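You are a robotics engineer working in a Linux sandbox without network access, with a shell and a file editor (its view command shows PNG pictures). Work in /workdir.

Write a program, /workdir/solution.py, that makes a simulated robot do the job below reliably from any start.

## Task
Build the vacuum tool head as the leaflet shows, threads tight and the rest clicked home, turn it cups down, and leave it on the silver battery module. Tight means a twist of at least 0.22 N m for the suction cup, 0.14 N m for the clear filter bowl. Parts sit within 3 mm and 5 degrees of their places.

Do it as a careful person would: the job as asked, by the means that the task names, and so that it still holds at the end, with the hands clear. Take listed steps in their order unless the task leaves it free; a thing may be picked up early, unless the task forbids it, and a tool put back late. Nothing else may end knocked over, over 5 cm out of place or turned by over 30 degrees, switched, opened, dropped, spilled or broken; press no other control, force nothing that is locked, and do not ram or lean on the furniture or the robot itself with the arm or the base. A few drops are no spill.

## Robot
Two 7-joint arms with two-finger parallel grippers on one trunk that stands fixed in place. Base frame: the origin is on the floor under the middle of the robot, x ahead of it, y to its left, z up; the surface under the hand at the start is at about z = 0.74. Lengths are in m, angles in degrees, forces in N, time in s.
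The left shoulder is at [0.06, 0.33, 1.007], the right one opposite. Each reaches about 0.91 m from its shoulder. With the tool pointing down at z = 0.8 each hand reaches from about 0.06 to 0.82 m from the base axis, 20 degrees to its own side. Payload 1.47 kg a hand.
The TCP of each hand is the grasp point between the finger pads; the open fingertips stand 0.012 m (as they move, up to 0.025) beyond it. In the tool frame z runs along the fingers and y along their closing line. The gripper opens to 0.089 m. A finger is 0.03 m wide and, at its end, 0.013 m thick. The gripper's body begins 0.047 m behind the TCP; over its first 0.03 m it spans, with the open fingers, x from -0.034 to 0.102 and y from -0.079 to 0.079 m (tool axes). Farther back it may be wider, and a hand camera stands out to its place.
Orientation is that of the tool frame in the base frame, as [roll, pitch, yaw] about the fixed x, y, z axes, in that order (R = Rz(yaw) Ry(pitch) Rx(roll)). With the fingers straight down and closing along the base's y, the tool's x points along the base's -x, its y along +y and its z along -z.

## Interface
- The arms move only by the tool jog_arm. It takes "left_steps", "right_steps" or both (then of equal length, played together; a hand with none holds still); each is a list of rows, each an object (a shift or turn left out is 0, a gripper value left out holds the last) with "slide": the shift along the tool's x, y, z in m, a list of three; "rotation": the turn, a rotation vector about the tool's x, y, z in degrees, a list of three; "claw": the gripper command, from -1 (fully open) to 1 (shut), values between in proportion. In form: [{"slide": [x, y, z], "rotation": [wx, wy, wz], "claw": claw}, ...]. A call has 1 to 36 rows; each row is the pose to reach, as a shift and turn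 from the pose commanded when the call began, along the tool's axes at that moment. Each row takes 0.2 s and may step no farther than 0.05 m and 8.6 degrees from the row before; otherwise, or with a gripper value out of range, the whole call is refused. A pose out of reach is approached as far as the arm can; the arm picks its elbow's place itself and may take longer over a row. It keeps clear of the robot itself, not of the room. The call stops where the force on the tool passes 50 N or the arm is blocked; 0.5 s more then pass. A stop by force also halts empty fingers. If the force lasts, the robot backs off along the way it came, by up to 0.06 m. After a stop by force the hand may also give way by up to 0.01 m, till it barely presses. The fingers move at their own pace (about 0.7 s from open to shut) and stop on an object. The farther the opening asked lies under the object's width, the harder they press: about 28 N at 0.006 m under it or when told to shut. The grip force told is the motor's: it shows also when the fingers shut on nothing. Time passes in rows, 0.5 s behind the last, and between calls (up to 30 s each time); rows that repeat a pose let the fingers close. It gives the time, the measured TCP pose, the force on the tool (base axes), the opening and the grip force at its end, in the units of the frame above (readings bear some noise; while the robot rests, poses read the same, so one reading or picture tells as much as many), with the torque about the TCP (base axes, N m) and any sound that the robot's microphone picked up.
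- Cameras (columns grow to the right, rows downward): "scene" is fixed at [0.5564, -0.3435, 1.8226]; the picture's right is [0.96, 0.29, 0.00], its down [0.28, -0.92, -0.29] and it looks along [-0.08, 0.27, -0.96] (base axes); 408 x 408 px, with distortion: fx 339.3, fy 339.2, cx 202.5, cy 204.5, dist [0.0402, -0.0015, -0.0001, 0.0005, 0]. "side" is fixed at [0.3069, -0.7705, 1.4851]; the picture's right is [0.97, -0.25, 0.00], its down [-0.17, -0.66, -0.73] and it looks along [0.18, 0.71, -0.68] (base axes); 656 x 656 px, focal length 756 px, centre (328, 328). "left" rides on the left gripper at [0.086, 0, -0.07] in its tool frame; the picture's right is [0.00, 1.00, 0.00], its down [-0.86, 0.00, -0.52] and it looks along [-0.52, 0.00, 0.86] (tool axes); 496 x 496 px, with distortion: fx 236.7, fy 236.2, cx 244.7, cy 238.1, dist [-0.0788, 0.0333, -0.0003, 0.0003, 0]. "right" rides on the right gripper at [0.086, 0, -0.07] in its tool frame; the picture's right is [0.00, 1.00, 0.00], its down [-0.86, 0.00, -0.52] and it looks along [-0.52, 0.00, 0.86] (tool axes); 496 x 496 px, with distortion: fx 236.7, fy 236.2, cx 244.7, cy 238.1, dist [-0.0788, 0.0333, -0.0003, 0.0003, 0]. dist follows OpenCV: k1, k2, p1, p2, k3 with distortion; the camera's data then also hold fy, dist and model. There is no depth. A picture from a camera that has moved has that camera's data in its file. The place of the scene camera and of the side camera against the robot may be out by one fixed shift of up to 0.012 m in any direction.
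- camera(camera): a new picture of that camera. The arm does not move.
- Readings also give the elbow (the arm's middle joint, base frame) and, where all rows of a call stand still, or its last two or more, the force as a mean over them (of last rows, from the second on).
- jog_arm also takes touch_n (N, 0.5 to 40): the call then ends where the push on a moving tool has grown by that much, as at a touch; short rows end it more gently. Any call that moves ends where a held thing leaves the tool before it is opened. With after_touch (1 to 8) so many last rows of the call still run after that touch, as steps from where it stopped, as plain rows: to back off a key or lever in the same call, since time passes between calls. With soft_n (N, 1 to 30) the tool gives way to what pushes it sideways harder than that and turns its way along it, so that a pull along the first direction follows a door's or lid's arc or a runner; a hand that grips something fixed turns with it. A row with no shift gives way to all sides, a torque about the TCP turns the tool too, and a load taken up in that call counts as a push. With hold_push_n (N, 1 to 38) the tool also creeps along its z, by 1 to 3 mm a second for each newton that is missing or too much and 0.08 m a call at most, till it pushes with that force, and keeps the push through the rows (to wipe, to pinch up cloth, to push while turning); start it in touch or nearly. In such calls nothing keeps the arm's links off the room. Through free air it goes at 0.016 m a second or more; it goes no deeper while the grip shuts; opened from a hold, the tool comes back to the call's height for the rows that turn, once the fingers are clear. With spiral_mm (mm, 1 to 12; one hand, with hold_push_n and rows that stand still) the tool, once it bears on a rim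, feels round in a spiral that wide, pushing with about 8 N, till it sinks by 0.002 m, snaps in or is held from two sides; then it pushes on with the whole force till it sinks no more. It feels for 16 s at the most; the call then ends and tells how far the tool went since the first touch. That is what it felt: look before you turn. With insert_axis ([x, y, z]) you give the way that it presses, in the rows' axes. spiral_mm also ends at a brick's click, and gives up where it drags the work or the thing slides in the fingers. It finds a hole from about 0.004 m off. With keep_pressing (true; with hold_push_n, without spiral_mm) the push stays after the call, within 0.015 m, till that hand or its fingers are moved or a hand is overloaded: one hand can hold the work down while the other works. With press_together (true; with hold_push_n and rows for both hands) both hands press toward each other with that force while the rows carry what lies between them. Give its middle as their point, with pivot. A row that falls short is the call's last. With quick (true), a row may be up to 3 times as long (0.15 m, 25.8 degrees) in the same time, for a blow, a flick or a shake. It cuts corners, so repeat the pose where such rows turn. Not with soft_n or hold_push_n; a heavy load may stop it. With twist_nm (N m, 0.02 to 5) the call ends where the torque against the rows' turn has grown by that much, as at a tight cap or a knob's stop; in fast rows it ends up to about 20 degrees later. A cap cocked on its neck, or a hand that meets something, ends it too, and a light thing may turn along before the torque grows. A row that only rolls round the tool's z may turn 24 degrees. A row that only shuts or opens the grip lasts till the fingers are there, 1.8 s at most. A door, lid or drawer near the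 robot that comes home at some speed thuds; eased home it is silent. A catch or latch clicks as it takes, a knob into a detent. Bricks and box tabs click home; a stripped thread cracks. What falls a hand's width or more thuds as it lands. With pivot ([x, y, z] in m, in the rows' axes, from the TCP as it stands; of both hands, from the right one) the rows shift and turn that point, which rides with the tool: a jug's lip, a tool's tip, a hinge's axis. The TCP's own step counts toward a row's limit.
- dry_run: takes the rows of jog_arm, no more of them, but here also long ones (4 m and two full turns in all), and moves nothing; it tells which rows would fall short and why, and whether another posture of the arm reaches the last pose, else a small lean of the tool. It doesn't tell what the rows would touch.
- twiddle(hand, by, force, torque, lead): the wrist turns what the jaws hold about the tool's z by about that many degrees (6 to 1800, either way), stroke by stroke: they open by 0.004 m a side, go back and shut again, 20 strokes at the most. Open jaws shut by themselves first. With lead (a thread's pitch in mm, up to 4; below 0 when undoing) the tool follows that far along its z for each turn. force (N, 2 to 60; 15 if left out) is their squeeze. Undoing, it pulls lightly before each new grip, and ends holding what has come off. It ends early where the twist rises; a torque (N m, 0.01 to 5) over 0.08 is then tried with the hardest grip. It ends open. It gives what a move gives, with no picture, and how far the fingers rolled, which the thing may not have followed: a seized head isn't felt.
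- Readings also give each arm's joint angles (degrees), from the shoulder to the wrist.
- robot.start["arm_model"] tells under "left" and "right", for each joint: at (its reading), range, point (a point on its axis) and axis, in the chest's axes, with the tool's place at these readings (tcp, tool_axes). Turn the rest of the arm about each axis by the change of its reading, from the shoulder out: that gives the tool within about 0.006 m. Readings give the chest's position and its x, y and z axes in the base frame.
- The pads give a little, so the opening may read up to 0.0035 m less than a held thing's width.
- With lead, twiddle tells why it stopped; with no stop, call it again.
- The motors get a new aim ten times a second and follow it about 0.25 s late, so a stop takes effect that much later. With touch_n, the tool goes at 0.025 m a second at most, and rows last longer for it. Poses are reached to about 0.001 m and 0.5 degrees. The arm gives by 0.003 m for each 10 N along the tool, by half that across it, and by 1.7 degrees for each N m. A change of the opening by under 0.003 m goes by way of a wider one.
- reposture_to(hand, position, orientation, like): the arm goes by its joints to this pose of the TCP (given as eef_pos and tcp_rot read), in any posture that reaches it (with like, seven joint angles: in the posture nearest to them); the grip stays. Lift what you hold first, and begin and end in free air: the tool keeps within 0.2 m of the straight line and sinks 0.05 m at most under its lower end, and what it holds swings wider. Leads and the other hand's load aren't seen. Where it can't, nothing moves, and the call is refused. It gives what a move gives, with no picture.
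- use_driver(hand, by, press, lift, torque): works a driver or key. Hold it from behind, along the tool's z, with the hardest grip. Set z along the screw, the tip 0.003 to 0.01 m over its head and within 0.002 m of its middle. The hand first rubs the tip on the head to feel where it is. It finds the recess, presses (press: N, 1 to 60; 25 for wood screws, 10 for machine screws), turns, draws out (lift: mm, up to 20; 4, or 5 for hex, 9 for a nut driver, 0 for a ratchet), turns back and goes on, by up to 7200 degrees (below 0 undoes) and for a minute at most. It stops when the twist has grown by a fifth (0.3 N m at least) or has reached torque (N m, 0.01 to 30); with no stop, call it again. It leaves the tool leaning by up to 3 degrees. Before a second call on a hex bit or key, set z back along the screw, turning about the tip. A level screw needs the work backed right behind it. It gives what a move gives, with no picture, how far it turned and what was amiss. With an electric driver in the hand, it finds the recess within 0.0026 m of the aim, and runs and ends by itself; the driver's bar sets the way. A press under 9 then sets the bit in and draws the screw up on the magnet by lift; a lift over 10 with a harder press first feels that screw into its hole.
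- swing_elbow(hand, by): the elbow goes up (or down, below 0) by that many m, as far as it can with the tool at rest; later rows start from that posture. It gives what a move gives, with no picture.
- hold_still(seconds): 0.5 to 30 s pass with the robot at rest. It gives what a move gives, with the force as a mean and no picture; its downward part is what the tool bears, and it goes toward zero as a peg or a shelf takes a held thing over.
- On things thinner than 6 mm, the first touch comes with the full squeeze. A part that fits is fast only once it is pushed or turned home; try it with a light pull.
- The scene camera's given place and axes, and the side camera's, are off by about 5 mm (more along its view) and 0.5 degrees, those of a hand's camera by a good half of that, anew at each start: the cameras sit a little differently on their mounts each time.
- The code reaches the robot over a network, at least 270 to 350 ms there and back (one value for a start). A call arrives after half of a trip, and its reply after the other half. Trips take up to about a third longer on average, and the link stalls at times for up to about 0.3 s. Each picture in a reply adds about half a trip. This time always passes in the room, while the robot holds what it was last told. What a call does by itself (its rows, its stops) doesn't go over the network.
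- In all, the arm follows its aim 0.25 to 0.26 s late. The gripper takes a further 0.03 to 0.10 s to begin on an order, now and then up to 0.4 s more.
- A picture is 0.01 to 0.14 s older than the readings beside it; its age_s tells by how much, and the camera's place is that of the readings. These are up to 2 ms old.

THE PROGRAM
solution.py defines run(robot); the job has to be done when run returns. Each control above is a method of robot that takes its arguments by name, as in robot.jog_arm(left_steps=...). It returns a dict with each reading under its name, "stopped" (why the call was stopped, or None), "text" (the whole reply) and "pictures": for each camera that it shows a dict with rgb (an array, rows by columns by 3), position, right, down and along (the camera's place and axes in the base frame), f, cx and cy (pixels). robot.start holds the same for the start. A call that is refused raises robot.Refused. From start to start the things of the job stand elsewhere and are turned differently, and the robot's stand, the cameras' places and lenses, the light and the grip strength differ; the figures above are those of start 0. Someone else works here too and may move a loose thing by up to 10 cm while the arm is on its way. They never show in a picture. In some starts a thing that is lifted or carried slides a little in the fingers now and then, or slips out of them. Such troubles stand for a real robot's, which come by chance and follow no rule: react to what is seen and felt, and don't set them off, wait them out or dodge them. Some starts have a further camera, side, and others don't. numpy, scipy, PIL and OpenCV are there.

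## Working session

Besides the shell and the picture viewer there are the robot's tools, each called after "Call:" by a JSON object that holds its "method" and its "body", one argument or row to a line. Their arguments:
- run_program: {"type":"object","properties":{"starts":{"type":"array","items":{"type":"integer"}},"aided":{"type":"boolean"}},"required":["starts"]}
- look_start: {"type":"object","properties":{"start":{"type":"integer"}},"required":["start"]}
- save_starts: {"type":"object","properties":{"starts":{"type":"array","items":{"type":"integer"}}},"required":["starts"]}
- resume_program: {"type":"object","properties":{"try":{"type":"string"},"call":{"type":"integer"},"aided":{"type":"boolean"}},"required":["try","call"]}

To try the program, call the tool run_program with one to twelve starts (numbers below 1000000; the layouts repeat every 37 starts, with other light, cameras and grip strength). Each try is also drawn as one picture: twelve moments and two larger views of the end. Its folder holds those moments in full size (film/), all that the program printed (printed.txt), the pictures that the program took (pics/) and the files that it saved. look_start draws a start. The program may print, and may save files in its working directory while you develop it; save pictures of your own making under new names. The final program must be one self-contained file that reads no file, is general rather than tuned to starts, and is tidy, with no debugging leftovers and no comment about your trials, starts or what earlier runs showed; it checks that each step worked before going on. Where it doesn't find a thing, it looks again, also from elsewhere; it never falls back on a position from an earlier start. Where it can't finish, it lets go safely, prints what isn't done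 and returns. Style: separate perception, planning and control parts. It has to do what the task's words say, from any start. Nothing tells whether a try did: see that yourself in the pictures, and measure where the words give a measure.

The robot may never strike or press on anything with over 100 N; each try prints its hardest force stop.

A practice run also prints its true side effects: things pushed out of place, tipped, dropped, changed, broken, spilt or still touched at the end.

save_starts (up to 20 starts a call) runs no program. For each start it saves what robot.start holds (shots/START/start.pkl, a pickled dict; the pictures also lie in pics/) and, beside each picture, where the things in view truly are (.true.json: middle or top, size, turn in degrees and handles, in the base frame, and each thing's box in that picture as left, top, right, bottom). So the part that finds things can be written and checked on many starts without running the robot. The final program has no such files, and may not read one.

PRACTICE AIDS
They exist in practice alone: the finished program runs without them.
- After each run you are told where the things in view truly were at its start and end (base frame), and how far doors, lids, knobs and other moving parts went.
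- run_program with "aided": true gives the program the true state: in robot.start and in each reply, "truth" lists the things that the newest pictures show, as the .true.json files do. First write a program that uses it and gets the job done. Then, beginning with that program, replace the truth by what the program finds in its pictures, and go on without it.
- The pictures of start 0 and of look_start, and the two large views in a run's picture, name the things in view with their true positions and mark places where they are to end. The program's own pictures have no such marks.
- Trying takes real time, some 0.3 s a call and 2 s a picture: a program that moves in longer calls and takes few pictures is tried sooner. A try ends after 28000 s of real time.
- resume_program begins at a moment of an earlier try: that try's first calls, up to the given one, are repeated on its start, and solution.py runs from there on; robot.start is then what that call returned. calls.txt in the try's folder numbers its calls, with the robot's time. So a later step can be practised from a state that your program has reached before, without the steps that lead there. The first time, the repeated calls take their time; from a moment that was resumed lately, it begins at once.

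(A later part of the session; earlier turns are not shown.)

```bash
cd /workdir && cat src/g_job.py
```

```text
# ======================================================================================
# The job
# ======================================================================================

TORQUE_MARGIN = 1.6
TRIES, MOST_STEPS = 6, 50
# Places from which the bench is looked over, as (x, y, tilt) for the right and the left hand; the sets take turns.
OUTLOOKS = [([(0.47, -0.33, 25), (0.6, -0.1, 25)],
             [(0.47, 0.33, 25), (0.66, 0.26, 25), (0.55, 0.07, 25)]),
            ([(0.66, -0.36, 25), (0.7, -0.08, 30), (0.35, -0.1, 0)],
             [(0.34, 0.2, 0), (0.55, 0.5, 25), (0.7, 0.12, 30)])]


class Job:
    def __init__(self, robot):
        self.link = Link(robot)
        self.right, self.left = self.hands = Hand(self.link, "right"), Hand(self.link, "left")
        self.scene = Scene()
        self.grip = None
        self.outlooks = cycle(OUTLOOKS)
        self.latest, self.failed = None, []     # the approach in use, and those that ended in a setback

    def other(self, hand):
        return self.right if hand is self.left else self.left

    def choose(self, ways):
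        """The cheapest way that the arm can go, with the other arm out of it; None if there is none."""
        ways = [way for way in ways if way.cost < np.inf]
        ways.sort(key=lambda way: way.cost + sum(way.resembles(failed) for failed in self.failed))
        for last_resort, way in product((False, True), ways[:16]):
            hand = way.hand
            self.other(hand).park()
            if hand.is_wound and (last_resort or not hand.is_gripping):
                hand.unwind()
            if hand.reaches(way.pose):
                self.latest = way
                return way
            note('unreachable', hand.name, way.pose.p * 1000, way.pose.R[:, 2], tool_yaw(way.pose))  # DEV
        return None

    # ---------------------------------------------------------------- looking

    def wide_views(self):
        views = []
        for hand, outlooks in zip(self.hands, next(self.outlooks)):
            self.other(hand).park()
            for x, y, tilt in outlooks:
                place = np.array([x, y, LOOKOUT_Z])
                hand.travel(tool_pose(place, heading(place - hand.shoulder), tilt), FULL_OPENING)
                views.append(hand.look())
        return views

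    def views_around(self, point, hand=None, z=TRAVEL_Z):
        """Three views of a point from close by."""
        hand = hand or min(self.hands, key=lambda hand: apart(hand.shoulder, point) + 0.2 * apart(hand.pose.p, point))
        self.other(hand).park()
        outward, views = heading(point - hand.shoulder), []
        for swing, tilt in ((-85, 0), (0, 25), (85, 0)):
            pose = tool_pose((*point[:2], z), outward + swing, tilt)
            pose = pose.shifted(-turn("z", outward + swing)[:, 0] * 0.025)
            shifts = sorted(np.arange(-0.4, 0.2, 0.01), key=abs)
            poses = [pose.shifted(turn("z", outward)[:, 0] * shift) for shift in shifts]
            pose = next((pose for pose in poses if in_reach(hand.shoulder, pose, 0.025)), hand.parking)
            hand.travel(pose, FULL_OPENING)
            views.append(hand.look())
        return views

    def survey(self):
        """Finds everything, and learns from the frame how each hand camera sits."""
        scene = self.scene
        for hand in self.hands:
            hand.unwind()
        wide = self.wide_views()
        frame = search_frame(wide, scene.assembly_at)
        if frame is None:
            raise Setback("the frame is not to be seen")
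        for hand in self.hands[::-1]:
            hand.mount.pose = Pose()
            far = min((view for view in wide if view.mount is hand.mount), key=lambda view: apart(view.pose.p, frame.p))
            fit = calibrate(self.views_around(frame.p, hand) + [far], scene.assembly_at, frame)
            note('calibrated', hand.name, hand.mount.pose.p * 1000, fit.pose.p * 1000, fit.pose.yaw, fit.support)  # DEV
            if fit.support < 0.65:
                raise Setback("the frame is not where it was")
            frame = fit.pose
        scene.frame, scene.module = frame, search_module(wide)
        if scene.module is None:
            raise Setback("the module is not to be seen")
        scene.bench = Bench(wide)
        scene.leaflet = search_leaflet(wide, scene.bench.bare, scene.fixtures)
        scene.update_parts(wide)
        scene.search_fallen(wide, 0.55)

    def inspect(self):
        """Looks from three sides whether all that was fitted is still on the frame; gives the views."""
        scene = self.scene
        views = self.views_around(scene.frame.p)
        scene.find_frame(views)
        scene.check_seats(views)
        return views

    def look_again(self):
        """Finds the frame and all loose parts anew, wherever and however they have come to rest."""
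        scene = self.scene
        wide = self.wide_views()
        if not scene.due_seat:
            scene.find_head(wide, 0.1)
            scene.find_head(self.views_around(scene.frame.p, z=LOOKOUT_Z) + wide, 0.45)
            self.hook(None, 'found')  # DEV
            if not scene.on_its_back:
                return
        scene.find_frame(wide)
        close = self.inspect()
        scene.parts = []
        scene.update_parts(wide)
        scene.search_fallen(wide, 0.65)
        if scene.missing_kinds:
            if scene.next_seat.kind in scene.missing_kinds:
                scene.check_next_seat(close)
            scene.search_fallen(close, 0.5)
            scene.search_fallen(wide, 0.45)

    # ---------------------------------------------------------------- moving loose parts

    def sight(self, pick):
        """Goes to just above the part and finds its exact pose, from other sides if it does not show well there."""
        scene, hand, part = self.scene, pick.hand, pick.part
        hand.travel(pick.pose.shifted(UP * HOVER), pick.opening)
        view = hand.look()
        seen = scene.finder([view], part.ground, part).pinpoint(part)
        note('seen', (seen.pose.p - part.pose.p)[:2] * 1000, '%.2f' % seen.score)  # DEV
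        scene.update_parts([view])
        if part not in scene.parts:
            raise Setback(f"the {part.kind.name} is not where it was")
        if seen.score > 0.4:
            return seen.pose
        seen = scene.examine(part, self.views_around(part.middle, hand))
        if apart(seen.middle, part.middle) > 0.01 or seen.pose.R[:, 2] @ part.pose.R[:, 2] < 0.97:
            raise Setback(f"the {part.kind.name} has moved")
        hand.travel(pick.pose.shifted(UP * HOVER), pick.opening)
        return part.pose.shifted((seen.middle - part.middle) * [1, 1, 0])

    def take(self, pick):
        """Shuts the fingers on a part."""
        scene, hand, part = self.scene, pick.hand, pick.part
        note('TAKE', part.kind.name, hand.name, part.pose.p * 1000, 'yaw %.0f z %s cost %.2f' % (tool_yaw(pick.pose), pick.pose.R[:, 2], pick.cost))  # DEV
        moved = self.sight(pick) @ part.pose.inverse()
        if clearance(hand, moved @ pick.pose, pick.opening, scene.obstacles(but=part)) < -BRUSH - MM:
            raise Setback(f"something is in the way of the {part.kind.name}")
        hand.descend(moved @ pick.pose, 0.04)
        hand.grasp(pick.width)
        held = hand.pose.inverse() @ moved @ pick.footing
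        held.p[1] = 0
        scene.parts.remove(part)
        self.grip = Grip(hand, part.kind, pick.width, held, pick.footing.inverse() @ part.pose)

    def bring(self, goal):
        """Carries the held part to a tool pose."""
        self.grip.hand.travel(goal, lowered=lambda route: skimming(route, self.grip, self.scene.obstacles()))
        self.grip.check()

    def release(self):
        hand, width, self.grip = self.grip.hand, self.grip.width, None
        hand.set_opening(width + RELEASE_PLAY)
        hand.rise()

    def set_down(self, near, takers):
        """Puts the held part on a free spot from which one of the takers can go on with it."""
        scene, grip = self.scene, self.grip
        hand, obstacles = grip.hand, scene.obstacles()

        def suits(part):
            if part.upright:
                return any(in_reach(taker.shoulder, grasp_pose(part.kind, part.pose.p, 0), 0.03) for taker in takers)
            return any(pick.cost < 2.3 for taker in takers for pick in righting_picks(part, taker, obstacles))

        for spot in free_spots(scene.bench, obstacles, near, 0.07 if grip.stance.R[2, 2] > 0.95 else 0.12):
            poses = [grip.tool_at(spot, yaw) for yaw in yaws_at(hand, spot)[::3]]
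            poses = [pose for pose in poses if in_reach(hand.shoulder, pose) and suits(grip.part_at(pose))]
            way = self.choose(approaches(hand, poses, grip.width + RELEASE_PLAY, obstacles, 0.007))
            if way:
                note('SET DOWN', spot * 1000, 'yaw %.0f z %s cost %.2f' % (tool_yaw(way.pose), way.pose.R[:, 2], way.cost))  # DEV
                self.bring(way.pose.shifted(UP * HOVER))
                hand.feel_to(way.pose.shifted(-UP * 0.005), force=3)
                grip.check()
                note('down at %.1f' % grip.height)  # DEV
                if grip.height < 15:
                    scene.parts.append(grip.part_at(hand.pose.shifted(-UP * grip.height * MM)))
                    self.release()
                    return scene.parts[-1]
        raise Setback(f"there is no room to put the {grip.kind.name} down")

    def stand_up(self, part):
        """Gets a fallen part upright, if need be by way of a roomier place or of its side."""
        scene = self.scene
        for _ in range(TRIES):
            part = scene.replace(part, scene.examine(part, self.views_around(part.middle)))
            if part.upright:
                return
            obstacles = scene.obstacles(but=part)
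            pick = (self.choose(pick for hand in self.hands for pick in righting_picks(part, hand, obstacles))
                    or self.choose(pick for hand in self.hands for pick in shifting_picks(part, hand, obstacles)))
            if pick is None:
                raise Setback(f"the fingers cannot get at the fallen {part.kind.name}")
            self.take(pick)
            part = self.set_down(part.middle, self.hands)
        raise Setback(f"the {part.kind.name} does not stay upright")

    def choose_pick(self, parts, hands, tilts):
        return self.choose(pick for part, hand in product(parts, hands)
                           for pick in upright_picks(part, hand, self.scene.obstacles(but=part), tilts))

    def fetch(self, seat):
        """Gets a part for the seat into a hand that reaches the seat, held from straight above."""
        scene, kind = self.scene, seat.kind
        if not scene.loose(kind):
            raise Setback(f"no {kind.name} is to be seen")
        for part in list(scene.parts):
            in_the_way, unsure = part.ground is ON_PLATE and not part.upright, part.kind is kind and part.score < 0.6
            if (in_the_way or unsure) and part in scene.parts:
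                self.stand_up(part)
        if not any(part.upright for part in scene.loose(kind)):
            self.stand_up(scene.loose(kind)[0])
        over_seat = grasp_pose(kind, scene.frame(seat.point(seat.mouth)), 0)
        takers = [hand for hand in self.hands if in_reach(hand.shoulder, over_seat, 0.015)]
        takers = takers or [max(self.hands, key=lambda hand: spare_reach(hand.shoulder, over_seat))]
        parts = [part for part in scene.loose(kind) if part.upright]
        parts = [part for part in parts if part.ground is ON_PLATE] or parts
        pick = self.choose_pick(parts, takers, [0])
        if pick is None:
            relay = self.choose_pick(parts, self.hands, [0, 15, 25, 35, 45])
            if relay is not None:
                self.take(relay)
                pick = self.choose_pick([self.set_down((relay.part.pose.p + scene.frame.p) / 2, takers)], takers, [0])
        if pick is None:
            raise Setback(f"the {kind.name} cannot be reached")
        self.take(pick)

    # ---------------------------------------------------------------- fitting parts

    def refit_grip(self, view):
        """Measures how the part sits in the fingers now."""
        grip = self.grip
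        fit = fit_in_hand(view, grip.kind, grip.held)
        change = grip.held.change_to(fit.pose)
        note('in hand', change[:3] * 1000, 'tilt %.1f' % np.degrees(change[4]), '%.2f' % fit.support, fit.count)  # DEV
        if fit.support < (0.33 if grip.kind.colour == BLACK else 0.45):
            raise Setback(f"the {grip.kind.name} sits askew in the fingers")
        if np.linalg.norm(change[:3]) > 1.5 * MM:
            grip.held = Pose(fit.pose.p, grip.held.R)

    def tool_over(self, seat, height, yaw):
        return self.grip.tool_at(self.scene.frame(seat.point(height)), yaw)

    def lower_into(self, seat, yaw):
        """Lines the held part up with its seat and feels its way down till it rests there."""
        grip, hand, rest = self.grip, self.grip.hand, seat.home + seat.thread

        def is_down(tolerance):
            grip.check()
            return grip.height < rest + tolerance or "snap" in self.link.sounds

        for _ in range(3):
            self.bring(self.tool_over(seat, max(seat.mouth + SLIDE / MM + 4, 62), yaw))
            view = hand.look()
            self.refit_grip(view)
            self.scene.track_frame(view, [grip.part_at(hand.pose).body])
            self.hook(seat, 'hover')  # DEV
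            hand.settle(self.tool_over(seat, seat.mouth + 4, yaw))
            self.hook(seat, 'mouth')  # DEV
            self.link.sounds, before = "", np.inf
            while not is_down(1.5) and grip.height < before - 1:
                before = grip.height
                hand.feel_to(self.tool_over(seat, rest - 4, yaw), force=3, step=0.002)
            note('rests at %.1f of %.1f' % (grip.height, rest), self.link.sounds)  # DEV
            tolerance = min(4, 0.6 * (seat.mouth - rest))
            if not is_down(tolerance):
                hand.play([Pose()] * 3, hold_push_n=6, spiral_mm=3)
                note('spiral to %.1f' % grip.height, hand.read('wrist_force'), self.link.sounds)  # DEV
            if is_down(tolerance):
                return
        raise Setback(f"the {seat.kind.name} does not go in")

    def hook(self, *what): pass  # DEV
    def is_fast(self, hand):
        """Tries what the hand holds with a light pull."""
        slack = hand.aim.shifted(UP * hand.push() / 2 * MM)
        for lift in (1.6, 3.5):
            hand.move(slack.shifted(UP * lift * MM))
            pull = -hand.push()
            note('pull %.1f at %.1f' % (pull, lift))  # DEV
            if pull > 1.4:
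                break
        hand.move(slack)
        return pull > 1.4

    def click_home(self):
        hand = self.grip.hand
        for _ in range(3):
            if "snap" in self.link.sounds:
                return
            hand.feel_to(hand.aim.shifted(-UP * 0.006), force=7, step=0.001)
            note('pressed to %.1f' % self.grip.height, self.link.sounds)  # DEV
< truncated lines 303-345 >
...s_seated(seat, self.views_around(scene.frame.p))

    def fit_part(self, seat):
        """Gets a part onto the seat: resting, clicked home, or with its thread started."""
        self.fetch(seat)
        if apart(self.grip.pose.p, self.scene.frame(seat.point(0))) < 0.004 and self.is_fast(self.grip.hand):
            seat.height = float(np.clip(self.grip.height - 1.5, seat.home, seat.home + seat.thread))
        else:
            seat.height = self.start_thread(seat) if seat.thread else self.push_on(seat)
        self.release()
        if not self.confirm(seat):
            seat.height = None
            raise Setback(f"the {seat.kind.name} does not sit in its place")

    # ---------------------------------------------------------------- tightening

    def close_on(self, hand, grasp, opening):
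        """Brings the open fingers around something on the frame, looking at the frame on the way."""
        scene = self.scene
        on_frame = scene.frame.inverse()(grasp.p)
        hand.travel(grasp.shifted(UP * max(HOVER, BENCH_Z + 0.135 - grasp.p[2])), opening)
        scene.track_frame(hand.look(), [self.other(hand).body])
        hand.descend(Pose(scene.frame(on_frame), grasp.R), max(0.035, BENCH_Z + 0.13 - grasp.p[2]))

    def screw_down(self, seat, way, **pressing):
        """Runs the part down stroke by stroke, then turns it slowly till the wrist feels its torque."""
        hand, kind, arc = way.hand, seat.kind, way.arc[0] - way.arc[1]
        start, first_height, lead = hand.aim, seat.height, kind.pitch / MM / 360
        snug, slips = False, 0
        for _ in range(45):
            hand.grasp(kind.width)
            to_go = (seat.height - seat.home) / lead
            if snug and slips > 1:
                stopped = hand.wrench(kind.torque * (1 + TORQUE_MARGIN) / 2, kind.pitch)
            elif snug:
                stopped = hand.roll(min(arc, 45), 1.5, kind.pitch, twist_nm=kind.torque * TORQUE_MARGIN, **pressing)
            else:
                stopped = hand.roll(arc, 22 if to_go > arc + 450 else 5, kind.pitch, twist_nm=0.1, **pressing)
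            turned = wrap(tool_yaw(start) - tool_yaw(hand.pose) - 150) + 150
            note('stroke %.0f to go %.0f snug %s stopped %s' % (turned, to_go, snug, bool(stopped)), hand.read('wrist_force'), hand.read('wrist_torque'), 'z %.1f' % (hand.pose.p[2] * 1000), self.link.sounds.strip())  # DEV
            seat.height = max(seat.home, seat.height - turned * lead)
            hand.set_opening(kind.width + RELEASE_PLAY)
            if stopped and "torque" not in stopped:
                raise Setback(f"the hand was stopped while it turned the {kind.name}")
            if stopped and snug:
                if to_go > 270:
                    raise Setback(f"the {kind.name} jams on its thread")
                seat.height = seat.home
                return
            slips += snug and to_go < 270
            snug = bool(stopped)
            hand.wind_back(start.shifted(UP * (seat.height - first_height) * MM), turned)
        raise Setback(f"the {kind.name} does not get tight")

    def tighten_alone(self, seat):
        """Tightens a part near the frame's middle; the hand's own push keeps the frame from turning."""
        way = self.choose(lone_strokes(self.scene.on_seat(seat), self.hands, self.scene.obstacles()))
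        if way is None:
            raise Setback(f"there is no room to turn the {seat.kind.name}")
        note('TIGHTEN', seat.kind.name, way.hand.name, way.arc)  # DEV
        self.close_on(way.hand, way.pose, seat.kind.width + RELEASE_PLAY)
        self.screw_down(seat, way, hold_push_n=9)
        way.hand.rise()

    def tighten_held(self, seat):
        """Tightens a part while the other hand holds the frame by a cup at its far end."""
        scene = self.scene
        anchors = [scene.on_seat(other) for other in scene.seats if other.kind is CUP and other.at[0] != seat.at[0]]
        hold = self.choose(holds(scene.on_seat(seat), anchors, self.hands, scene.obstacles()))
        if hold is None:
            raise Setback(f"the hands cannot both get at the frame to tighten the {seat.kind.name}")
        holder, turner, planned = hold.hand, hold.stroke.hand, scene.frame
        note('TIGHTEN', seat.kind.name, seat.at, turner.name, hold.stroke.arc, hold.pose.p * 1000, tool_yaw(hold.pose), hold.pose.R[:, 2], hold.cost)  # DEV
        self.close_on(holder, hold.pose, CUP.width + PICK_PLAY)
        holder.grasp(CUP.width)
        grasp = Pose((scene.frame @ planned.inverse())(hold.stroke.pose.p), hold.stroke.pose.R)
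        self.close_on(turner, grasp, seat.kind.width + RELEASE_PLAY)
        self.screw_down(seat, hold.stroke)
        holder.set_opening(CUP.width + PICK_PLAY)
        turner.rise()
        holder.rise()

    def tighten(self, seat):
        if seat.kind is CUP:
            self.tighten_held(seat)
        else:
            self.tighten_alone(seat)
        if not self.confirm(seat):
            raise Setback(f"the {seat.kind.name} is not fully down")
        seat.tight = True

    # ---------------------------------------------------------------- handling the head

    def hold_head(self, hand, handle, frame):
        hand.grasp(handle.width)
        held = hand.pose.inverse() @ frame @ handle.stance.inverse()
        self.grip = Grip(hand, handle, handle.width, held, handle.stance)

    def lift_by_bowl(self, height):
        """Takes the head by its bowl, closing along the frame so that its weight cannot swing it."""
        scene, hand = self.scene, self.left
        bowl = scene.on_seat(scene.seat_of(BOWL))
        for each in self.hands:
            each.unwind()
        self.close_on(hand, grasp_pose(BOWL, bowl.pose.p, wrap(2 * scene.frame.yaw + 180) / 2), BY_BOWL.opening)
        self.hold_head(hand, BY_BOWL, scene.frame)
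        hand.carry(hand.aim.shifted(UP * height))

    def close_on_handle(self, hand, handle, frame):
        """Looks at the head, feels its way in to the handle, and shuts the fingers there."""
        fit = fit_head([hand.look()], self.scene.head_at, frame)
        note('head', frame.change_to(fit.pose) * [1000, 1000, 1000, 57.3, 57.3, 57.3], '%.2f' % fit.support, fit.count)  # DEV
        if fit.support < 0.45:
            raise Setback("the head is not where it should be")
        goal = fit.pose @ handle.tool
        goal = goal if goal.R[:, 1] @ hand.pose.R[:, 1] > 0 else goal @ HALF_TURN
        hand.carry(backed_off(goal, 0.05))
        if hand.feel_to(goal, force=3, step=0.002):
            note('touched', (goal.inverse() @ hand.pose).p * 1000)  # DEV
            if np.linalg.norm(hand.pose.p - goal.p) > handle.slack:
                raise Setback("the fingers met something at the head")
            hand.move(backed_off(hand.aim, 0.005))
        self.hold_head(hand, handle, fit.pose)

    def raise_head(self):
        """Lifts the held head clear of the module, and turns the fingers straight down."""
        hand = self.grip.hand
        hand.carry(drawn_in(hand.shoulder, at_height(hand.aim, max(hand.aim.p[2], HANDOVER_Z))))
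        hand.carry(drawn_in(hand.shoulder, plumb(hand.aim)))
        self.grip.check()

    def pick_head(self):
        """Takes the head, however it rests, by the handle that is easiest to get at."""
        scene = self.scene
        way = self.choose(head_picks(scene.frame, self.hands, scene.surroundings()))
        if way is None:
            raise Setback("the head cannot be reached")
        hand, before = way.hand, backed_off(way.pose, STAND_OFF)
        note('PICK HEAD', hand.name, HANDLES.index(way.handle), way.pose.p * 1000, way.pose.R[:, 2], tool_yaw(way.pose), '%.2f' % way.cost)  # DEV
        hand.travel(drawn_in(hand.shoulder, at_height(before, max(before.p[2], LOOKOUT_Z))), way.handle.opening)
        hand.carry(before)
        self.close_on_handle(hand, way.handle, scene.frame)
        self.raise_head()

    def hand_over(self):
        """Turns the head on its end in front of the robot, where the right hand takes it by its flange."""
        giver, taker, grip = self.left, self.right, self.grip
        upright = tool_pose(handover_point(self.scene.bench), 0)
        sideways = Pose(upright.p, turn("x", -90) @ upright.R)
        giver.carry(upright.shifted(-upright.R @ grip.held.p * [1, 1, 0]))
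        giver.carry(sideways.shifted(-sideways.R @ grip.held.p))
        grip.check()
        taker.carry(backed_off(Pose(grip.pose.p, turn("x", 90) @ upright.R), STAND_OFF), BY_FLANGE.opening)
        self.hook(None, 'sideways')  # DEV
        grip.check()
        self.close_on_handle(taker, BY_FLANGE, grip.pose)
        giver.withdraw()
        giver.park()
        taker.carry(upright)

    def stand_head(self, resting, over=0.03, leeway=0.02):
        """Carries the head to over the tool pose at which it should rest, lowers it till it touches, and lets go."""
        grip, hand = self.grip, self.grip.hand
        hand.carry(at_height(resting, max(resting.p[2] + over, hand.aim.p[2])))
        grip.check()
        touched = hand.feel_to(resting.shifted(-UP * 0.02), force=5, step=0.002)
        grip.check()
        note('stood', touched, (hand.pose.p - resting.p) * 1000)  # DEV
        if not touched or hand.pose.p[2] > resting.p[2] + leeway:
            raise Setback("the head has not come to stand")
        self.scene.frame, self.grip = resting @ grip.held @ grip.stance, None
        hand.set_opening(grip.width + 0.008)
        hand.carry(backed_off(hand.aim, 0.1))

    def put_head_down(self):
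        """Puts the held head on a free place of the bench."""
        self.raise_head()
        way = self.choose(head_rests(self.grip, self.hands, self.scene.bench, self.scene.surroundings()))
        if way is None:
            raise Setback("there is no room to put the head down")
        note('PUT HEAD', way.pose.p * 1000, way.pose.R[:, 2], tool_yaw(way.pose), '%.2f' % way.cost)  # DEV
        way.hand.travel(drawn_in(way.hand.shoulder, at_height(way.pose, HANDOVER_Z)))
        way.hand.carry(way.pose.shifted(UP * 0.06))
        self.stand_head(way.pose, leeway=0.06)
        way.hand.carry(drawn_in(way.hand.shoulder, at_height(way.hand.aim, LOOKOUT_Z)))

    def stand_on_module(self):
        """Stands the head, held by its flange, on the module and lined up with it; then looks how it stands."""
        scene, grip = self.scene, self.grip
        yaw = grip.pose.yaw + wrap(2 * (scene.module.yaw - grip.pose.yaw)) / 2
        self.hook(None, 'turned')  # DEV
        self.stand_head(grip.tool_at(scene.module(UP * MODULE_HEIGHT), yaw))
        fit = fit_head([grip.hand.look()], scene.head_at, scene.frame)
        note('stands', scene.frame.change_to(fit.pose) * [1000, 1000, 1000, 57.3, 57.3, 57.3], '%.2f' % fit.support, fit.count)  # DEV
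        if fit.support < 0.5:
            raise Setback("the head does not stand where it was put")
        scene.frame = fit.pose

    def bring_frame_near(self):
        """Moves the frame closer if a stud is at the very end of the arms' reach."""
        scene = self.scene
        if stud_reach(scene.frame, self.hands) > 0.02:
            return
        place = handier_place(scene.frame, self.hands, scene.bench, scene.surroundings())
        note('SHIFT FRAME', scene.frame.p, place and place.p)  # DEV
        if place is not None:
            self.lift_by_bowl(0.015)
            self.stand_head(self.grip.tool_at(place.p, place.yaw), 0.015)
            scene.track_frame(self.left.look())

    def deliver(self):
        """Gets the head cups down onto the module or, from an awkward place, first onto the bench."""
        scene = self.scene
        if scene.on_its_back:
            self.inspect()
            if scene.next_seat:
                raise Setback(f"the {scene.next_seat.kind.name} is no longer on the frame")
            self.lift_by_bowl(0.12)
            self.hook(None, 'lifted')  # DEV
            self.hand_over()
        else:
            self.pick_head()
        if self.grip.hand is self.right and self.grip.kind is BY_FLANGE:
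            self.stand_on_module()
        else:
            self.put_head_down()
            self.look_again()

    # ---------------------------------------------------------------- the sequence

    def undone(self):
        """What is left to do, in words."""
        seats = self.scene.seats
        left = [f"fit the {seat.kind.name} at {seat.at}" for seat in seats if not seat.height]
        left += [f"tighten the {seat.kind.name} at {seat.at}" for seat in seats if seat.thread and not seat.tight]
        if left or self.grip or not self.scene.delivered:
            left.append("stand the head on the module")
        return left

    def advance(self):
        """Does the first step that is not yet done."""
        scene = self.scene
        if not scene.bench:
            self.survey()
        elif not scene.due_seat:
            self.deliver()
        else:
            if scene.seat_of(BOWL).tight:
                self.bring_frame_near()
            (self.tighten if scene.due_seat.height else self.fit_part)(scene.due_seat)

    def clear_hands(self):
        """Gets the empty hands clear, and puts down what is still held."""
        if self.grip and not self.grip.is_kept:
            self.grip = None
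        for hand in self.hands:
            if not (self.grip and self.grip.hand is hand):
                hand.withdraw()
        if self.grip and self.grip.kind in HANDLES:
            self.other(self.grip.hand).park()
            self.put_head_down()
        elif self.grip:
            self.set_down(self.scene.frame.p, [self.grip.hand])

    def do(self):
        """Works step by step; after a setback, clears the hands and looks again before going on."""
        setbacks = 0
        for _ in range(MOST_STEPS):
            try:
                if setbacks:
                    self.clear_hands()
                    if self.scene.bench:
                        self.look_again()
                if not self.undone():
                    return
                self.advance()
                self.failed, setbacks = [], 0
            except Setback as setback:
                note('SETBACK', setback); tr(self.link.robot, '', fallen=True)  # DEV
                self.failed += [self.latest] if self.latest else []
                setbacks += 1
                if setbacks == TRIES:
                    raise
                print(f"Trying again, as {setback}.")

    def leave(self):
        """Puts down whatever is held and takes the hands away."""
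        self.clear_hands()
        for hand in self.hands:
            hand.park()


def run(robot):
    job = Job(robot)
    for stage in (job.do, job.leave):
        try:
            stage()
        except Setback as reason:
            print(f"Giving up, as {reason}.")
    undone = job.undone()
    print(f"Not done: {'; '.join(undone)}." if undone else "The head is built and stands on the module.")
```

```bash
cd /workdir && sed -n 296,350p src/g_job.py
```

```text
    def click_home(self):
        hand = self.grip.hand
        for _ in range(3):
            if "snap" in self.link.sounds:
                return
            hand.feel_to(hand.aim.shifted(-UP * 0.006), force=7, step=0.001)
            note('pressed to %.1f' % self.grip.height, self.link.sounds)  # DEV
        if "snap" not in self.link.sounds and not self.is_fast(hand):
            raise Setback(f"the {self.grip.kind.name} does not click home")

    def push_on(self, seat):
        """Puts the held part on its seat, where it rests or clicks home; gives the height of its foot."""
        hand, foot = self.grip.hand, self.scene.frame(seat.point(seat.home))
        poses = [self.grip.tool_at(foot, yaw) for yaw in yaws_at(hand, foot)]
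        way = self.choose(approaches(hand, poses, seat.kind.width + RELEASE_PLAY, self.scene.obstacles()))
        if way is None:
            raise Setback(f"there is no way to the seat of the {seat.kind.name}")
        self.lower_into(seat, tool_yaw(way.pose))
        if seat.kind.clicks:
            self.click_home()
        return seat.home

    def start_thread(self, seat):
        """Turns the held part onto its thread till a pull shows that it has caught; gives the height of its foot."""
        hand, kind, rest = self.grip.hand, seat.kind, seat.home + seat.thread
        way = self.choose(lone_strokes(self.scene.on_seat(seat, rest), [hand], self.scene.obstacles()))
        if way is None:
            raise Setback(f"there is no room to turn the {kind.name}")
        self.lower_into(seat, tool_yaw(way.pose))
        arc = way.arc[0] - way.arc[1]
        strokes = max(1, arc // 120)
        angle = min(150, arc / strokes)
        for count in range(1, strokes + 1):
            hand.roll(angle, 12, kind.pitch, hold_push_n=3)
            note('arc', way.arc, 'stroke', angle, 'height %.1f' % self.grip.height)  # DEV
            self.grip.check()
            if self.is_fast(hand):
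                return rest - kind.pitch / MM * count * angle / 360
        raise Setback(f"the thread of the {kind.name} has not caught")

    def confirm(self, seat):
        """Looks whether the seat's part is where it should be, and again from other sides if it does not seem so."""
        scene = self.scene
        for hand in self.hands:
            if apart(hand.pose.p, scene.frame(seat.point(0))) < 0.03:
                view = hand.look()
                scene.track_frame(view, [self.other(hand).body], pivot=seat.point(0))
                if scene.is_seated(seat, [view]):
                    return True
        return scene.is_seated(seat, self.views_around(scene.frame.p))

    def fit_part(self, seat):
        """Gets a part onto the seat: resting, clicked home, or with its thread started."""
        self.fetch(seat)
        if apart(self.grip.pose.p, self.scene.frame(seat.point(0))) < 0.004 and self.is_fast(self.grip.hand):
```

```bash
cd /workdir && cat src/f_scene.py src/e_control.py
```

```text
# ======================================================================================
# What is known of the things on the bench
# ======================================================================================

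class Scene:
    def __init__(self):
        self.seats = leaflet_seats()
        self.frame = self.module = self.leaflet = self.bench = None
        self.parts = []

    # ---------------------------------------------------------------- the frame and its seats

    def on_seat(self, seat, height=None, frame=None):
        return Part(seat.kind, (frame or self.frame) @ Pose(seat.point(height or seat.height)))

    def assembly_at(self, frame):
        return [Body(FRAME, frame)] + [self.on_seat(seat, frame=frame).body for seat in self.seats if seat.height]

    def head_at(self, frame):
        return self.assembly_at(frame) + [Body(HEAD_TOP, frame @ TURNED_OVER)]

    @property
    def fixtures(self):
        return self.assembly_at(self.frame) + [Body(MODULE, self.module)]

    def surroundings(self, but=None):
        """All that stands on the bench apart from the frame."""
        loose = [part.body for part in self.parts if part is not but]
        return [Body(MODULE, self.module), *loose] + ([self.leaflet] if self.leaflet else [])

    def obstacles(self, but=None):
        return self.assembly_at(self.frame) + self.surroundings(but)

    @property
    def next_seat(self):
        return next((seat for seat in self.seats if not seat.height), None)

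    @property
    def due_seat(self):
        """The seat to work on next, if any. Screwed parts of one kind are all started before any is tightened."""
        empty = self.next_seat
        before = self.seats[:self.seats.index(empty)] if empty else self.seats
        slack = [seat for seat in before if seat.thread and not seat.tight and not (empty and seat.kind is empty.kind)]
        return slack[0] if slack else empty

    def seat_of(self, kind):
        return next(seat for seat in self.seats if seat.kind is kind)

    @property
    def on_its_back(self):
        """Whether the frame lies flat on the bench with its studs up."""
        return self.frame.R[2, 2] > 0.997 and abs(self.frame.p[2] - BENCH_Z) < 0.008

    @property
    def delivered(self):
        """Whether the head stands with all its cups on the module's top."""
        lips = self.module.inverse()(self.frame([(x * MM, y * MM, HEAD_HEIGHT) for x, y in STUDS]))
        return (np.abs(lips - UP * MODULE_HEIGHT) < [*(MODULE[0].high[:2] - 0.015), 0.008]).all()

    def track_frame(self, view, blockers=(), pivot=None):
        """Follows the frame through small moves, or through a turn about a pivot that was screwed on."""
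        blockers = [*blockers, *(part.body for part in self.parts), Body(MODULE, self.module)]
        trials = [(self.frame, (6, 4, 2.5, 1.5)), (self.frame, (20, 14, 9, 6, 4, 2.5, 1.5))]
        if pivot is not None:
            trials += [(self.frame @ Pose(pivot, turn("z", -angle)) @ Pose(-pivot), (10, 7, 4, 2.5, 1.5))
                       for angle in range(4, 25, 4)]
        for guess, reaches in trials:
            fit = fit_model([view], self.assembly_at, guess, PLANAR, reaches, blockers)
            note('frame', self.frame.change_to(fit.pose)[[0, 1, 5]] * [1000, 1000, 57.3], '%.2f' % fit.support, fit.count)  # DEV
            if fit.support > 0.55 and fit.count > 100:
                self.frame = fit.pose
                return
        self.frame = search_frame([view], self.assembly_at) or self.frame
        raise Setback("the frame is not where it was")

    def find_frame(self, views):
        """Finds the frame on its back, where it was or elsewhere."""
        level = Pose((*self.frame.p[:2], BENCH_Z), turn("z", self.frame.yaw))
        fit = fit_model(views, self.assembly_at, level, PLANAR, (4, 3, 2, 1.5))
        found = fit.pose if fit.support > 0.55 else search_frame(views, self.assembly_at)
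        note('find frame %.2f' % fit.support, found and (found.p * 1000, found.yaw, found.R[2, 2]))  # DEV
        if found is None:
            raise Setback("the frame is not to be seen")
        self.frame = found

    def find_head(self, views, least):
        """Finds the finished head, however it rests."""
        fit = search_head(views, self.head_at, [self.leaflet] if self.leaflet else [])
        note('find head %.2f' % fit.support, fit.count, fit.pose.p * 1000, fit.pose.R[:, 0], fit.pose.R[:, 2])  # DEV
        if fit.support < least:
            raise Setback("the head is not to be seen")
        self.frame = fit.pose

    def fit_on(self, seat, views, heights):
        """Fits the seat's part to the views, on the seat and near one of the heights."""
        others = [Body(FRAME, self.frame)] + [self.on_seat(other).body for other in self.seats
                                              if other.height and other is not seat and other.kind is not FILTER]
        fits = [fit_model(views, lambda pose: [Body(seat.kind.solids, pose)], self.on_seat(seat, height).pose,
                          SEATED, (4, 2.5, 1.5), others, step=MM) for height in heights]
        fit = max(fits, key=lambda fit: fit.support)
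        note('sits', seat.kind.name, self.frame.inverse()(fit.pose.p) * 1000 - [*seat.at, 0], np.array(heights), '%.2f' % fit.support, fit.count)  # DEV
        return fit

    def height_on(self, seat, views, heights):
        """The height of a part that the views show on the seat near one of the heights; None if there is none."""
        fit = self.fit_on(seat, views, heights)
        return (fit.pose.p[2] - BENCH_Z) / MM if fit.support > 0.6 and fit.count > 40 else None

    def is_seated(self, seat, views):
        height = self.height_on(seat, views, [seat.height])
        return height is not None and abs(height - seat.height) < 3

    def check_seats(self, views):
        """Takes the seats as empty again whose parts the views should show but do not."""
        for seat in self.seats[::-1]:
            fit = self.fit_on(seat, views, [seat.height]) if seat.height else None
            if fit and fit.count > 60 and fit.support < 0.35:
                seat.height, seat.tight = None, False

    def check_next_seat(self, views):
        """Looks whether a part that was let go has come to rest on the seat that it was meant for."""
        seat = self.next_seat
        height = self.height_on(seat, views, (seat.home, seat.home + seat.thread, seat.mouth - 1))
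        if height is not None and height > seat.home - 3:
            self.parts.append(self.on_seat(seat, height))

    # ---------------------------------------------------------------- loose parts

    def loose(self, kind):
        return [part for part in self.parts if part.kind is kind]

    def missing(self, kind):
        return sum(seat.kind is kind and not seat.height for seat in self.seats) - len(self.loose(kind))

    @property
    def missing_kinds(self):
        return [kind for kind in KINDS if self.missing(kind) > 0]

    def finder(self, views, ground=ON_BENCH, subject=None):
        """A finder for parts on the bench or on the frame; the subject is a known part, which may be on a seat."""
        bodies = self.fixtures
        if ground is ON_PLATE:
            bodies = [body for body in [Body([solid], self.frame) for solid in FITTINGS] + bodies[1:]
                      if not subject or apart(body.corners.mean(0), subject.middle) > 0.005]
        return PartFinder(views, bodies, ground, subject and subject.body)

    def is_unclaimed(self, place, ground, but=None):
        """Whether the ground reaches to this place, and no known part is there."""
        over_plate = (np.abs(self.frame.inverse()(place)) < PLATE.high + 0.005)[:2].all()
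        return ((ground is ON_BENCH or over_plate)
                and all(part is but or apart(place, part.middle) > part.kind.radius + 0.004 for part in self.parts))

    def search_parts(self, views, ground, leans_of, least):
        """Adds the missing parts that the views show at the leans of their kinds."""
        finder = self.finder(views, ground) if self.missing_kinds else None
        for part in distinct([part for kind in self.missing_kinds for part in finder.find(
                kind, leans_of(kind), lambda place: self.is_unclaimed(place, ground), least)]):
            if self.missing(part.kind) > 0 and not any(overlap(part, other) for other in self.parts):
                self.parts.append(part)
                note('found', part.kind.name, part.middle * 1000, '%.2f' % part.score, part.pose.R[:, 2])  # DEV

    def update_parts(self, views):
        """Forgets the parts whose places are bare and looks for missing ones that stand on the bench."""
        finder = self.finder(views)
        self.parts = [part for part in self.parts if not finder.is_gone(part)]
        self.search_parts(views, ON_BENCH, lambda kind: [lean for lean in (0, *kind.leans) if not lean % 180], 0.72)

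    def search_fallen(self, views, least):
        for ground in (ON_BENCH, ON_PLATE):
            self.search_parts(views, ground, lambda kind: (0, *kind.leans), least)

    def examine(self, part, views):
        """What close views show of a part near where it is thought to be; if it does not rest freely, it may lean."""
        kind, readings = part.kind, []
        for propped, leans in ((False, (0, *kind.leans)), (True, (45, 90))):
            for ground in (ON_BENCH, ON_PLATE) if all(reading.score < 0.8 for reading in readings) else ():
                finder = self.finder(views, ground)
                found = finder.find(kind, leans, least=0.3, where=lambda place: (
                    apart(place, part.middle) < 0.05 and self.is_unclaimed(place, ground, but=part)))
                readings += [finder.refine(seen, TUMBLING) if propped else seen for seen in found]
        if not readings:
            raise Setback(f"the {kind.name} is not where it was")
        note('examined', kind.name, likeliest(readings).middle * 1000, likeliest(readings).pose.R[:, 2], [(round(p.score, 2), round(p.evidence)) for p in readings])  # DEV
        return likeliest(readings)

    def replace(self, part, reading):
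        self.parts[self.parts.index(part)] = reading
        return reading


# ======================================================================================
# Control
# ======================================================================================

FELL_SHORT = "it fell short"


class Link:
    """The robot's controls, with the latest readings and the sounds heard."""

    def __init__(self, robot):
        self.robot, self.readings, self.sounds = robot, robot.start, ""

    def call(self, control, **arguments):
        try:
            self.readings = getattr(self.robot, control)(**arguments)
        except self.robot.Refused as refusal:
            raise Setback(f"{control} was refused: {refusal}") from refusal
        self.sounds += f" {self.readings.get('heard', '')}"
        return self.readings

    def can_play(self, **steps):
        """Whether the arms would reach every row; nothing moves."""
        try:
            return "fall short" not in self.robot.dry_run(**steps)["text"]
        except self.robot.Refused:
            return False


def rows(steps, opening=None):
    """jog_arm rows for steps in the tool's frame; their rotation vectors run on past half a turn."""
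    claw = {} if opening is None else {"claw": float(np.clip(1 - 2 * opening / FULL_OPENING, -1, 1))}
    made, last = [], np.zeros(3)
    for step in steps:
        short = Rotation.from_matrix(step.R).as_rotvec(degrees=True)
        last = min((short, short - 360 * unit(short)), key=lambda vector: np.linalg.norm(vector - last))
        made.append({"slide": step.p.tolist(), "rotation": last.tolist(), **claw})
    return made


def line(start, goal, step, spin=0.0, turn_step=8.0):
    """Poses along a straight line; spin is the part of the turn that goes about the vertical."""
    spun = Pose(start.p, turn("z", spin) @ start.R)
    change = spun.change_to(goal)
    angle = abs(spin) + np.degrees(np.linalg.norm(change[3:]))
    count = 1 + int(max(np.linalg.norm(change[:3]) / step, angle / turn_step))
    poses = []
    for share in np.arange(1, count + 1) / count:
        pose = spun.varied(share * change)
        poses.append(Pose(pose.p, turn("z", (share - 1) * spin) @ pose.R))
    return poses


class Hand:
    """One arm with its gripper and camera."""

    def __init__(self, link, name):
        self.link, self.name = link, name
        self.side = 1 if name == "left" else -1
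        start = link.robot.start
        self.shoulder = np.array(start["chest position"]) + start["arm_model"][name]["point"][0]
        self.parking = tool_pose((0.33, self.side * 0.48, LOOKOUT_Z), self.side * 30)
        self.mount, self.balance = Mount(), BENCH_RGB
        self.aim = self.pose    # estimate of the commanded pose, which rows are counted from

    # ---------------------------------------------------------------- sensing

    def read(self, key):
        return self.link.readings[f"{self.name}_{key}"]

    @property
    def pose(self):
        return Pose(self.read("eef_pos"), turn("xyz", self.read("tcp_rot")))

    @property
    def opening(self):
        return self.read("opening")

    @property
    def body(self):
        return Body(gripper_solids(self.opening), self.pose)

    def is_at(self, goal, tolerance):
        error = self.pose.change_to(goal)
        return np.linalg.norm(error[:3]) < tolerance and np.linalg.norm(error[3:]) < np.radians(4)

    def swing_of(self, pose):
        """How far the camera is turned from pointing away from the shoulder."""
        return wrap(tool_yaw(pose) - heading(pose.p - self.shoulder))

    @property
    def is_wound(self):
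        """Whether the upper arm has worked itself round, or the wrist is about to flip."""
        joints = self.read("joint angles")
        return abs(joints[2]) > 85 or joints[5] < 15

    @property
    def is_gripping(self):
        return self.read("grip_force") > 5

    def push(self):
        """The mean upward force on the resting tool."""
        return self.link.call("hold_still", seconds=0.8)[f"{self.name}_mean force"][2]

    def view_of(self, picture):
        balance = bench_colour(picture["rgb"])
        self.balance = self.balance if balance is None else balance
        return View(picture, self.mount, self.balance, self.opening)

    def look(self):
        return self.view_of(self.link.robot.camera(camera=self.name)["pictures"][self.name])

    # ---------------------------------------------------------------- moving

    def play(self, steps, opening=None, **options):
        """Plays steps from the commanded pose as one call; tells why they were stopped, if they were."""
        stopped = self.link.call("jog_arm", **{f"{self.name}_steps": rows(steps, opening)}, **options)["stopped"]
        meant = self.aim @ steps[-1]
        error = self.pose.change_to(meant)
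        arrived = not stopped and np.linalg.norm(error[:3]) < 2 * MM and np.linalg.norm(error[3:]) < 0.02
        self.aim = self.pose.varied(0.6 * error) if arrived else self.pose
        return stopped

    def follow(self, poses, opening=None, **options):
        """Moves through the poses, in one row for each where they are close enough together."""
        for first in range(0, len(poses), 16):
            some, back = [self.aim, *poses[first:first + 16]], self.aim.inverse()
            steps = [back @ pose for a, b in zip(some, some[1:]) for pose in line(a, b, 0.045, turn_step=8.2)]
            stopped = self.play(steps, opening, **options)
            if stopped or not self.is_at(some[-1], 0.012):
                return stopped or FELL_SHORT
        return None

    def move(self, goal, opening=None, step=0.025, **options):
        return self.follow(line(self.aim, goal, step), opening, **options)

    def carry(self, goal, opening=None):
        """Moves gently in a straight line that has to be free."""
        stopped = self.follow(line(self.aim, goal, 0.015, turn_step=5) + [goal], opening)
        if stopped:
            raise Setback(f"the {self.name} hand did not get there: {stopped}")

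    def feel_to(self, goal, force=4.0, step=0.004):
        """Moves slowly toward the goal; tells whether a touch ended the move."""
        return bool(self.move(goal, step=step, touch_n=force))

    def settle(self, goal):
        """Moves to a goal close by, and corrects what is left sideways."""
        for _ in range(3):
            if self.follow(line(self.aim, goal, 0.004) + [goal], touch_n=5):
                raise Setback(f"the {self.name} hand met something")
            if apart(self.pose.p, goal.p) < 0.5 * MM:
                return

    def rise(self, height=None):
        goal = overhead(self.aim) if height is None else self.aim.shifted(UP * height)
        stopped = goal.p[2] > self.aim.p[2] + MM and self.move(goal, step=0.015)
        if stopped and stopped != FELL_SHORT:
            raise Setback(f"the {self.name} hand was stopped on its way up: {stopped}")

    def route(self, goal):
        """Poses from over the hand to over the goal at a safe height, turning the way that the wrist allows."""
        up, over = overhead(self.aim), overhead(goal)
        spin = (self.swing_of(over) - self.swing_of(up)
                + wrap(heading(over.p - self.shoulder) - heading(up.p - self.shoulder)))
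        return [up] + [drawn_in(self.shoulder, pose) for pose in line(up, over, 0.03, spin)]

    def reaches(self, goal):
        """Whether the arm, as it stands, can travel to the goal."""
        back, route = self.aim.inverse(), self.route(goal)
        steps = [back @ pose for pose in [*route[::3], route[-1], goal]]
        return self.link.can_play(**{f"{self.name}_steps": rows(steps)})

    def travel(self, goal, opening=None, lowered=list):
        """Goes up, across, and feels its way down; by way of its parking place if the arm cannot go straight."""
        for detour in (self.is_wound and not self.is_gripping, True):
            if detour:
                self.unwind()
            route = lowered(self.route(goal))
            self.rise(route[0].p[2] - self.aim.p[2])
            stopped = self.follow(route[1:], opening)
            if stopped != FELL_SHORT:
                break
        if not stopped and route[-1].p[2] > goal.p[2] + MM:
            stopped = self.move(goal, step=0.01, touch_n=6)
        if not stopped and not self.is_at(goal, 0.004):
            stopped = self.move(goal)
        if stopped or not self.is_at(goal, 0.004):
            raise Setback(f"the {self.name} hand did not get there: {stopped or FELL_SHORT}")

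    def descend(self, goal, approach):
        """Lines up that far over the goal, and goes straight down to it with a light touch."""
        above = goal.shifted(UP * approach)
        if self.follow(line(self.aim, above, 0.004) + line(above, goal, 0.005) + [goal], touch_n=5):
            raise Setback(f"the fingers of the {self.name} hand met something")

    def reposture(self, goal):
        """Goes by the joints to a pose, in the posture with the elbow up; tells whether there was a way."""
        like = [-self.side * heading(goal.p - self.shoulder), -10, 0, 115, 0, 70, 0]
        angles = Rotation.from_matrix(goal.R).as_euler("xyz", degrees=True)
        try:
            self.link.call("reposture_to", hand=self.name, position=goal.p.tolist(), orientation=angles.tolist(),
                           like=[float(angle) for angle in like])
        except Setback:
            return False
        self.aim = self.pose
        return True

    def unwind(self):
        """Parks in the posture with the elbow up, by way of a place where the upper arm stands upright."""
        outward = self.parking.p - self.shoulder
        stage = self.parking.shifted(unit(outward) * [0.15, 0.15, 0])
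        self.rise()
        swing = wrap(heading(outward) - heading(self.aim.p - self.shoulder))
        stopped = self.move(Pose(stage.p, turn("z", swing) @ self.aim.R))
        if stopped and stopped != FELL_SHORT:
            raise Setback(f"the {self.name} hand did not get there: {stopped}")
        if not self.reposture(self.parking):
            self.reposture(stage)
            self.move(self.parking)

    def park(self):
        if not self.is_wound and not self.is_at(self.parking, 0.02):
            self.travel(self.parking)
        if self.is_wound:
            self.unwind()

    def withdraw(self):
        """Lets go, and gets clear: upward if the fingers point down, and backward if they are level."""
        if self.is_gripping:
            self.set_opening(min(self.opening + 0.008, FULL_OPENING))
        if self.pose.R[2, 2] > -0.4:
            self.carry(backed_off(self.aim, 0.1))
            self.carry(tool_pose(self.aim.p + (0, self.side * 0.12, 0), 0))
        self.rise()

    def roll(self, degrees, step=22.0, pitch=0.0, **options):
        """Turns about the tool's axis, following a thread; tells why it was stopped, if it was."""
        calls = 1 + int(abs(degrees) / min(160, 30 * step))
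        count = 1 + int(abs(degrees) / calls / step)
        angles = np.arange(1, count + 1) * degrees / calls / count
        for _ in range(calls):
            stopped = self.play([Pose(UP * pitch * angle / 360, turn("z", angle)) for angle in angles], **options)
            if stopped:
                return stopped
        return None

    def wrench(self, torque, pitch):
        """Twists what the fingers hold with their hardest grip; tells why it was stopped, if it was."""
        stopped = self.link.call("twiddle", hand=self.name, by=30, force=60, torque=torque, lead=pitch / MM)["stopped"]
        self.aim = self.pose
        return stopped

    def wind_back(self, goal, degrees):
        """Turns the open fingers back by about that many degrees, and ends at the goal."""
        self.roll(-degrees)
        if self.move(goal, step=0.005):
            raise Setback(f"the {self.name} hand met something")

    def set_opening(self, opening):
        self.play([Pose()], opening)

    def grasp(self, width):
        """Shuts the fingers and makes sure that they hold something that wide."""
        self.set_opening(0)
        if not self.holds(width):
            raise Setback(f"the {self.name} hand shut to {self.opening / MM:.0f} mm instead of {width / MM:.0f}")

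    def holds(self, width):
        return -0.001 - 0.2 * width < self.opening - width < 0.004


@dataclass
class Grip:
    """A part, or the head by one of its handles, in a hand. held is the pose, in the tool frame, of the
    footing that it will be put down on; stance is its own pose on that footing."""
    hand: Hand
    kind: Kind | Handle
    width: float
    held: Pose
    stance: Pose = field(default_factory=Pose)

    @property
    def pose(self):
        return self.hand.pose @ self.held

    @property
    def height(self):
        """Of the footing over the bench, in millimetres."""
        return (self.pose.p[2] - BENCH_Z) / MM

    @property
    def is_kept(self):
        return self.hand.holds(self.width)

    def part_at(self, tool):
        return Part(self.kind, tool @ self.held @ self.stance)

    def tool_at(self, foot, yaw):
        """The tool pose that stands the footing on a point."""
        return Pose(foot, turn("z", yaw)) @ self.held.inverse()

    def check(self):
        if not self.is_kept:
            raise Setback(f"the {self.kind.name} is no longer in the hand")
```

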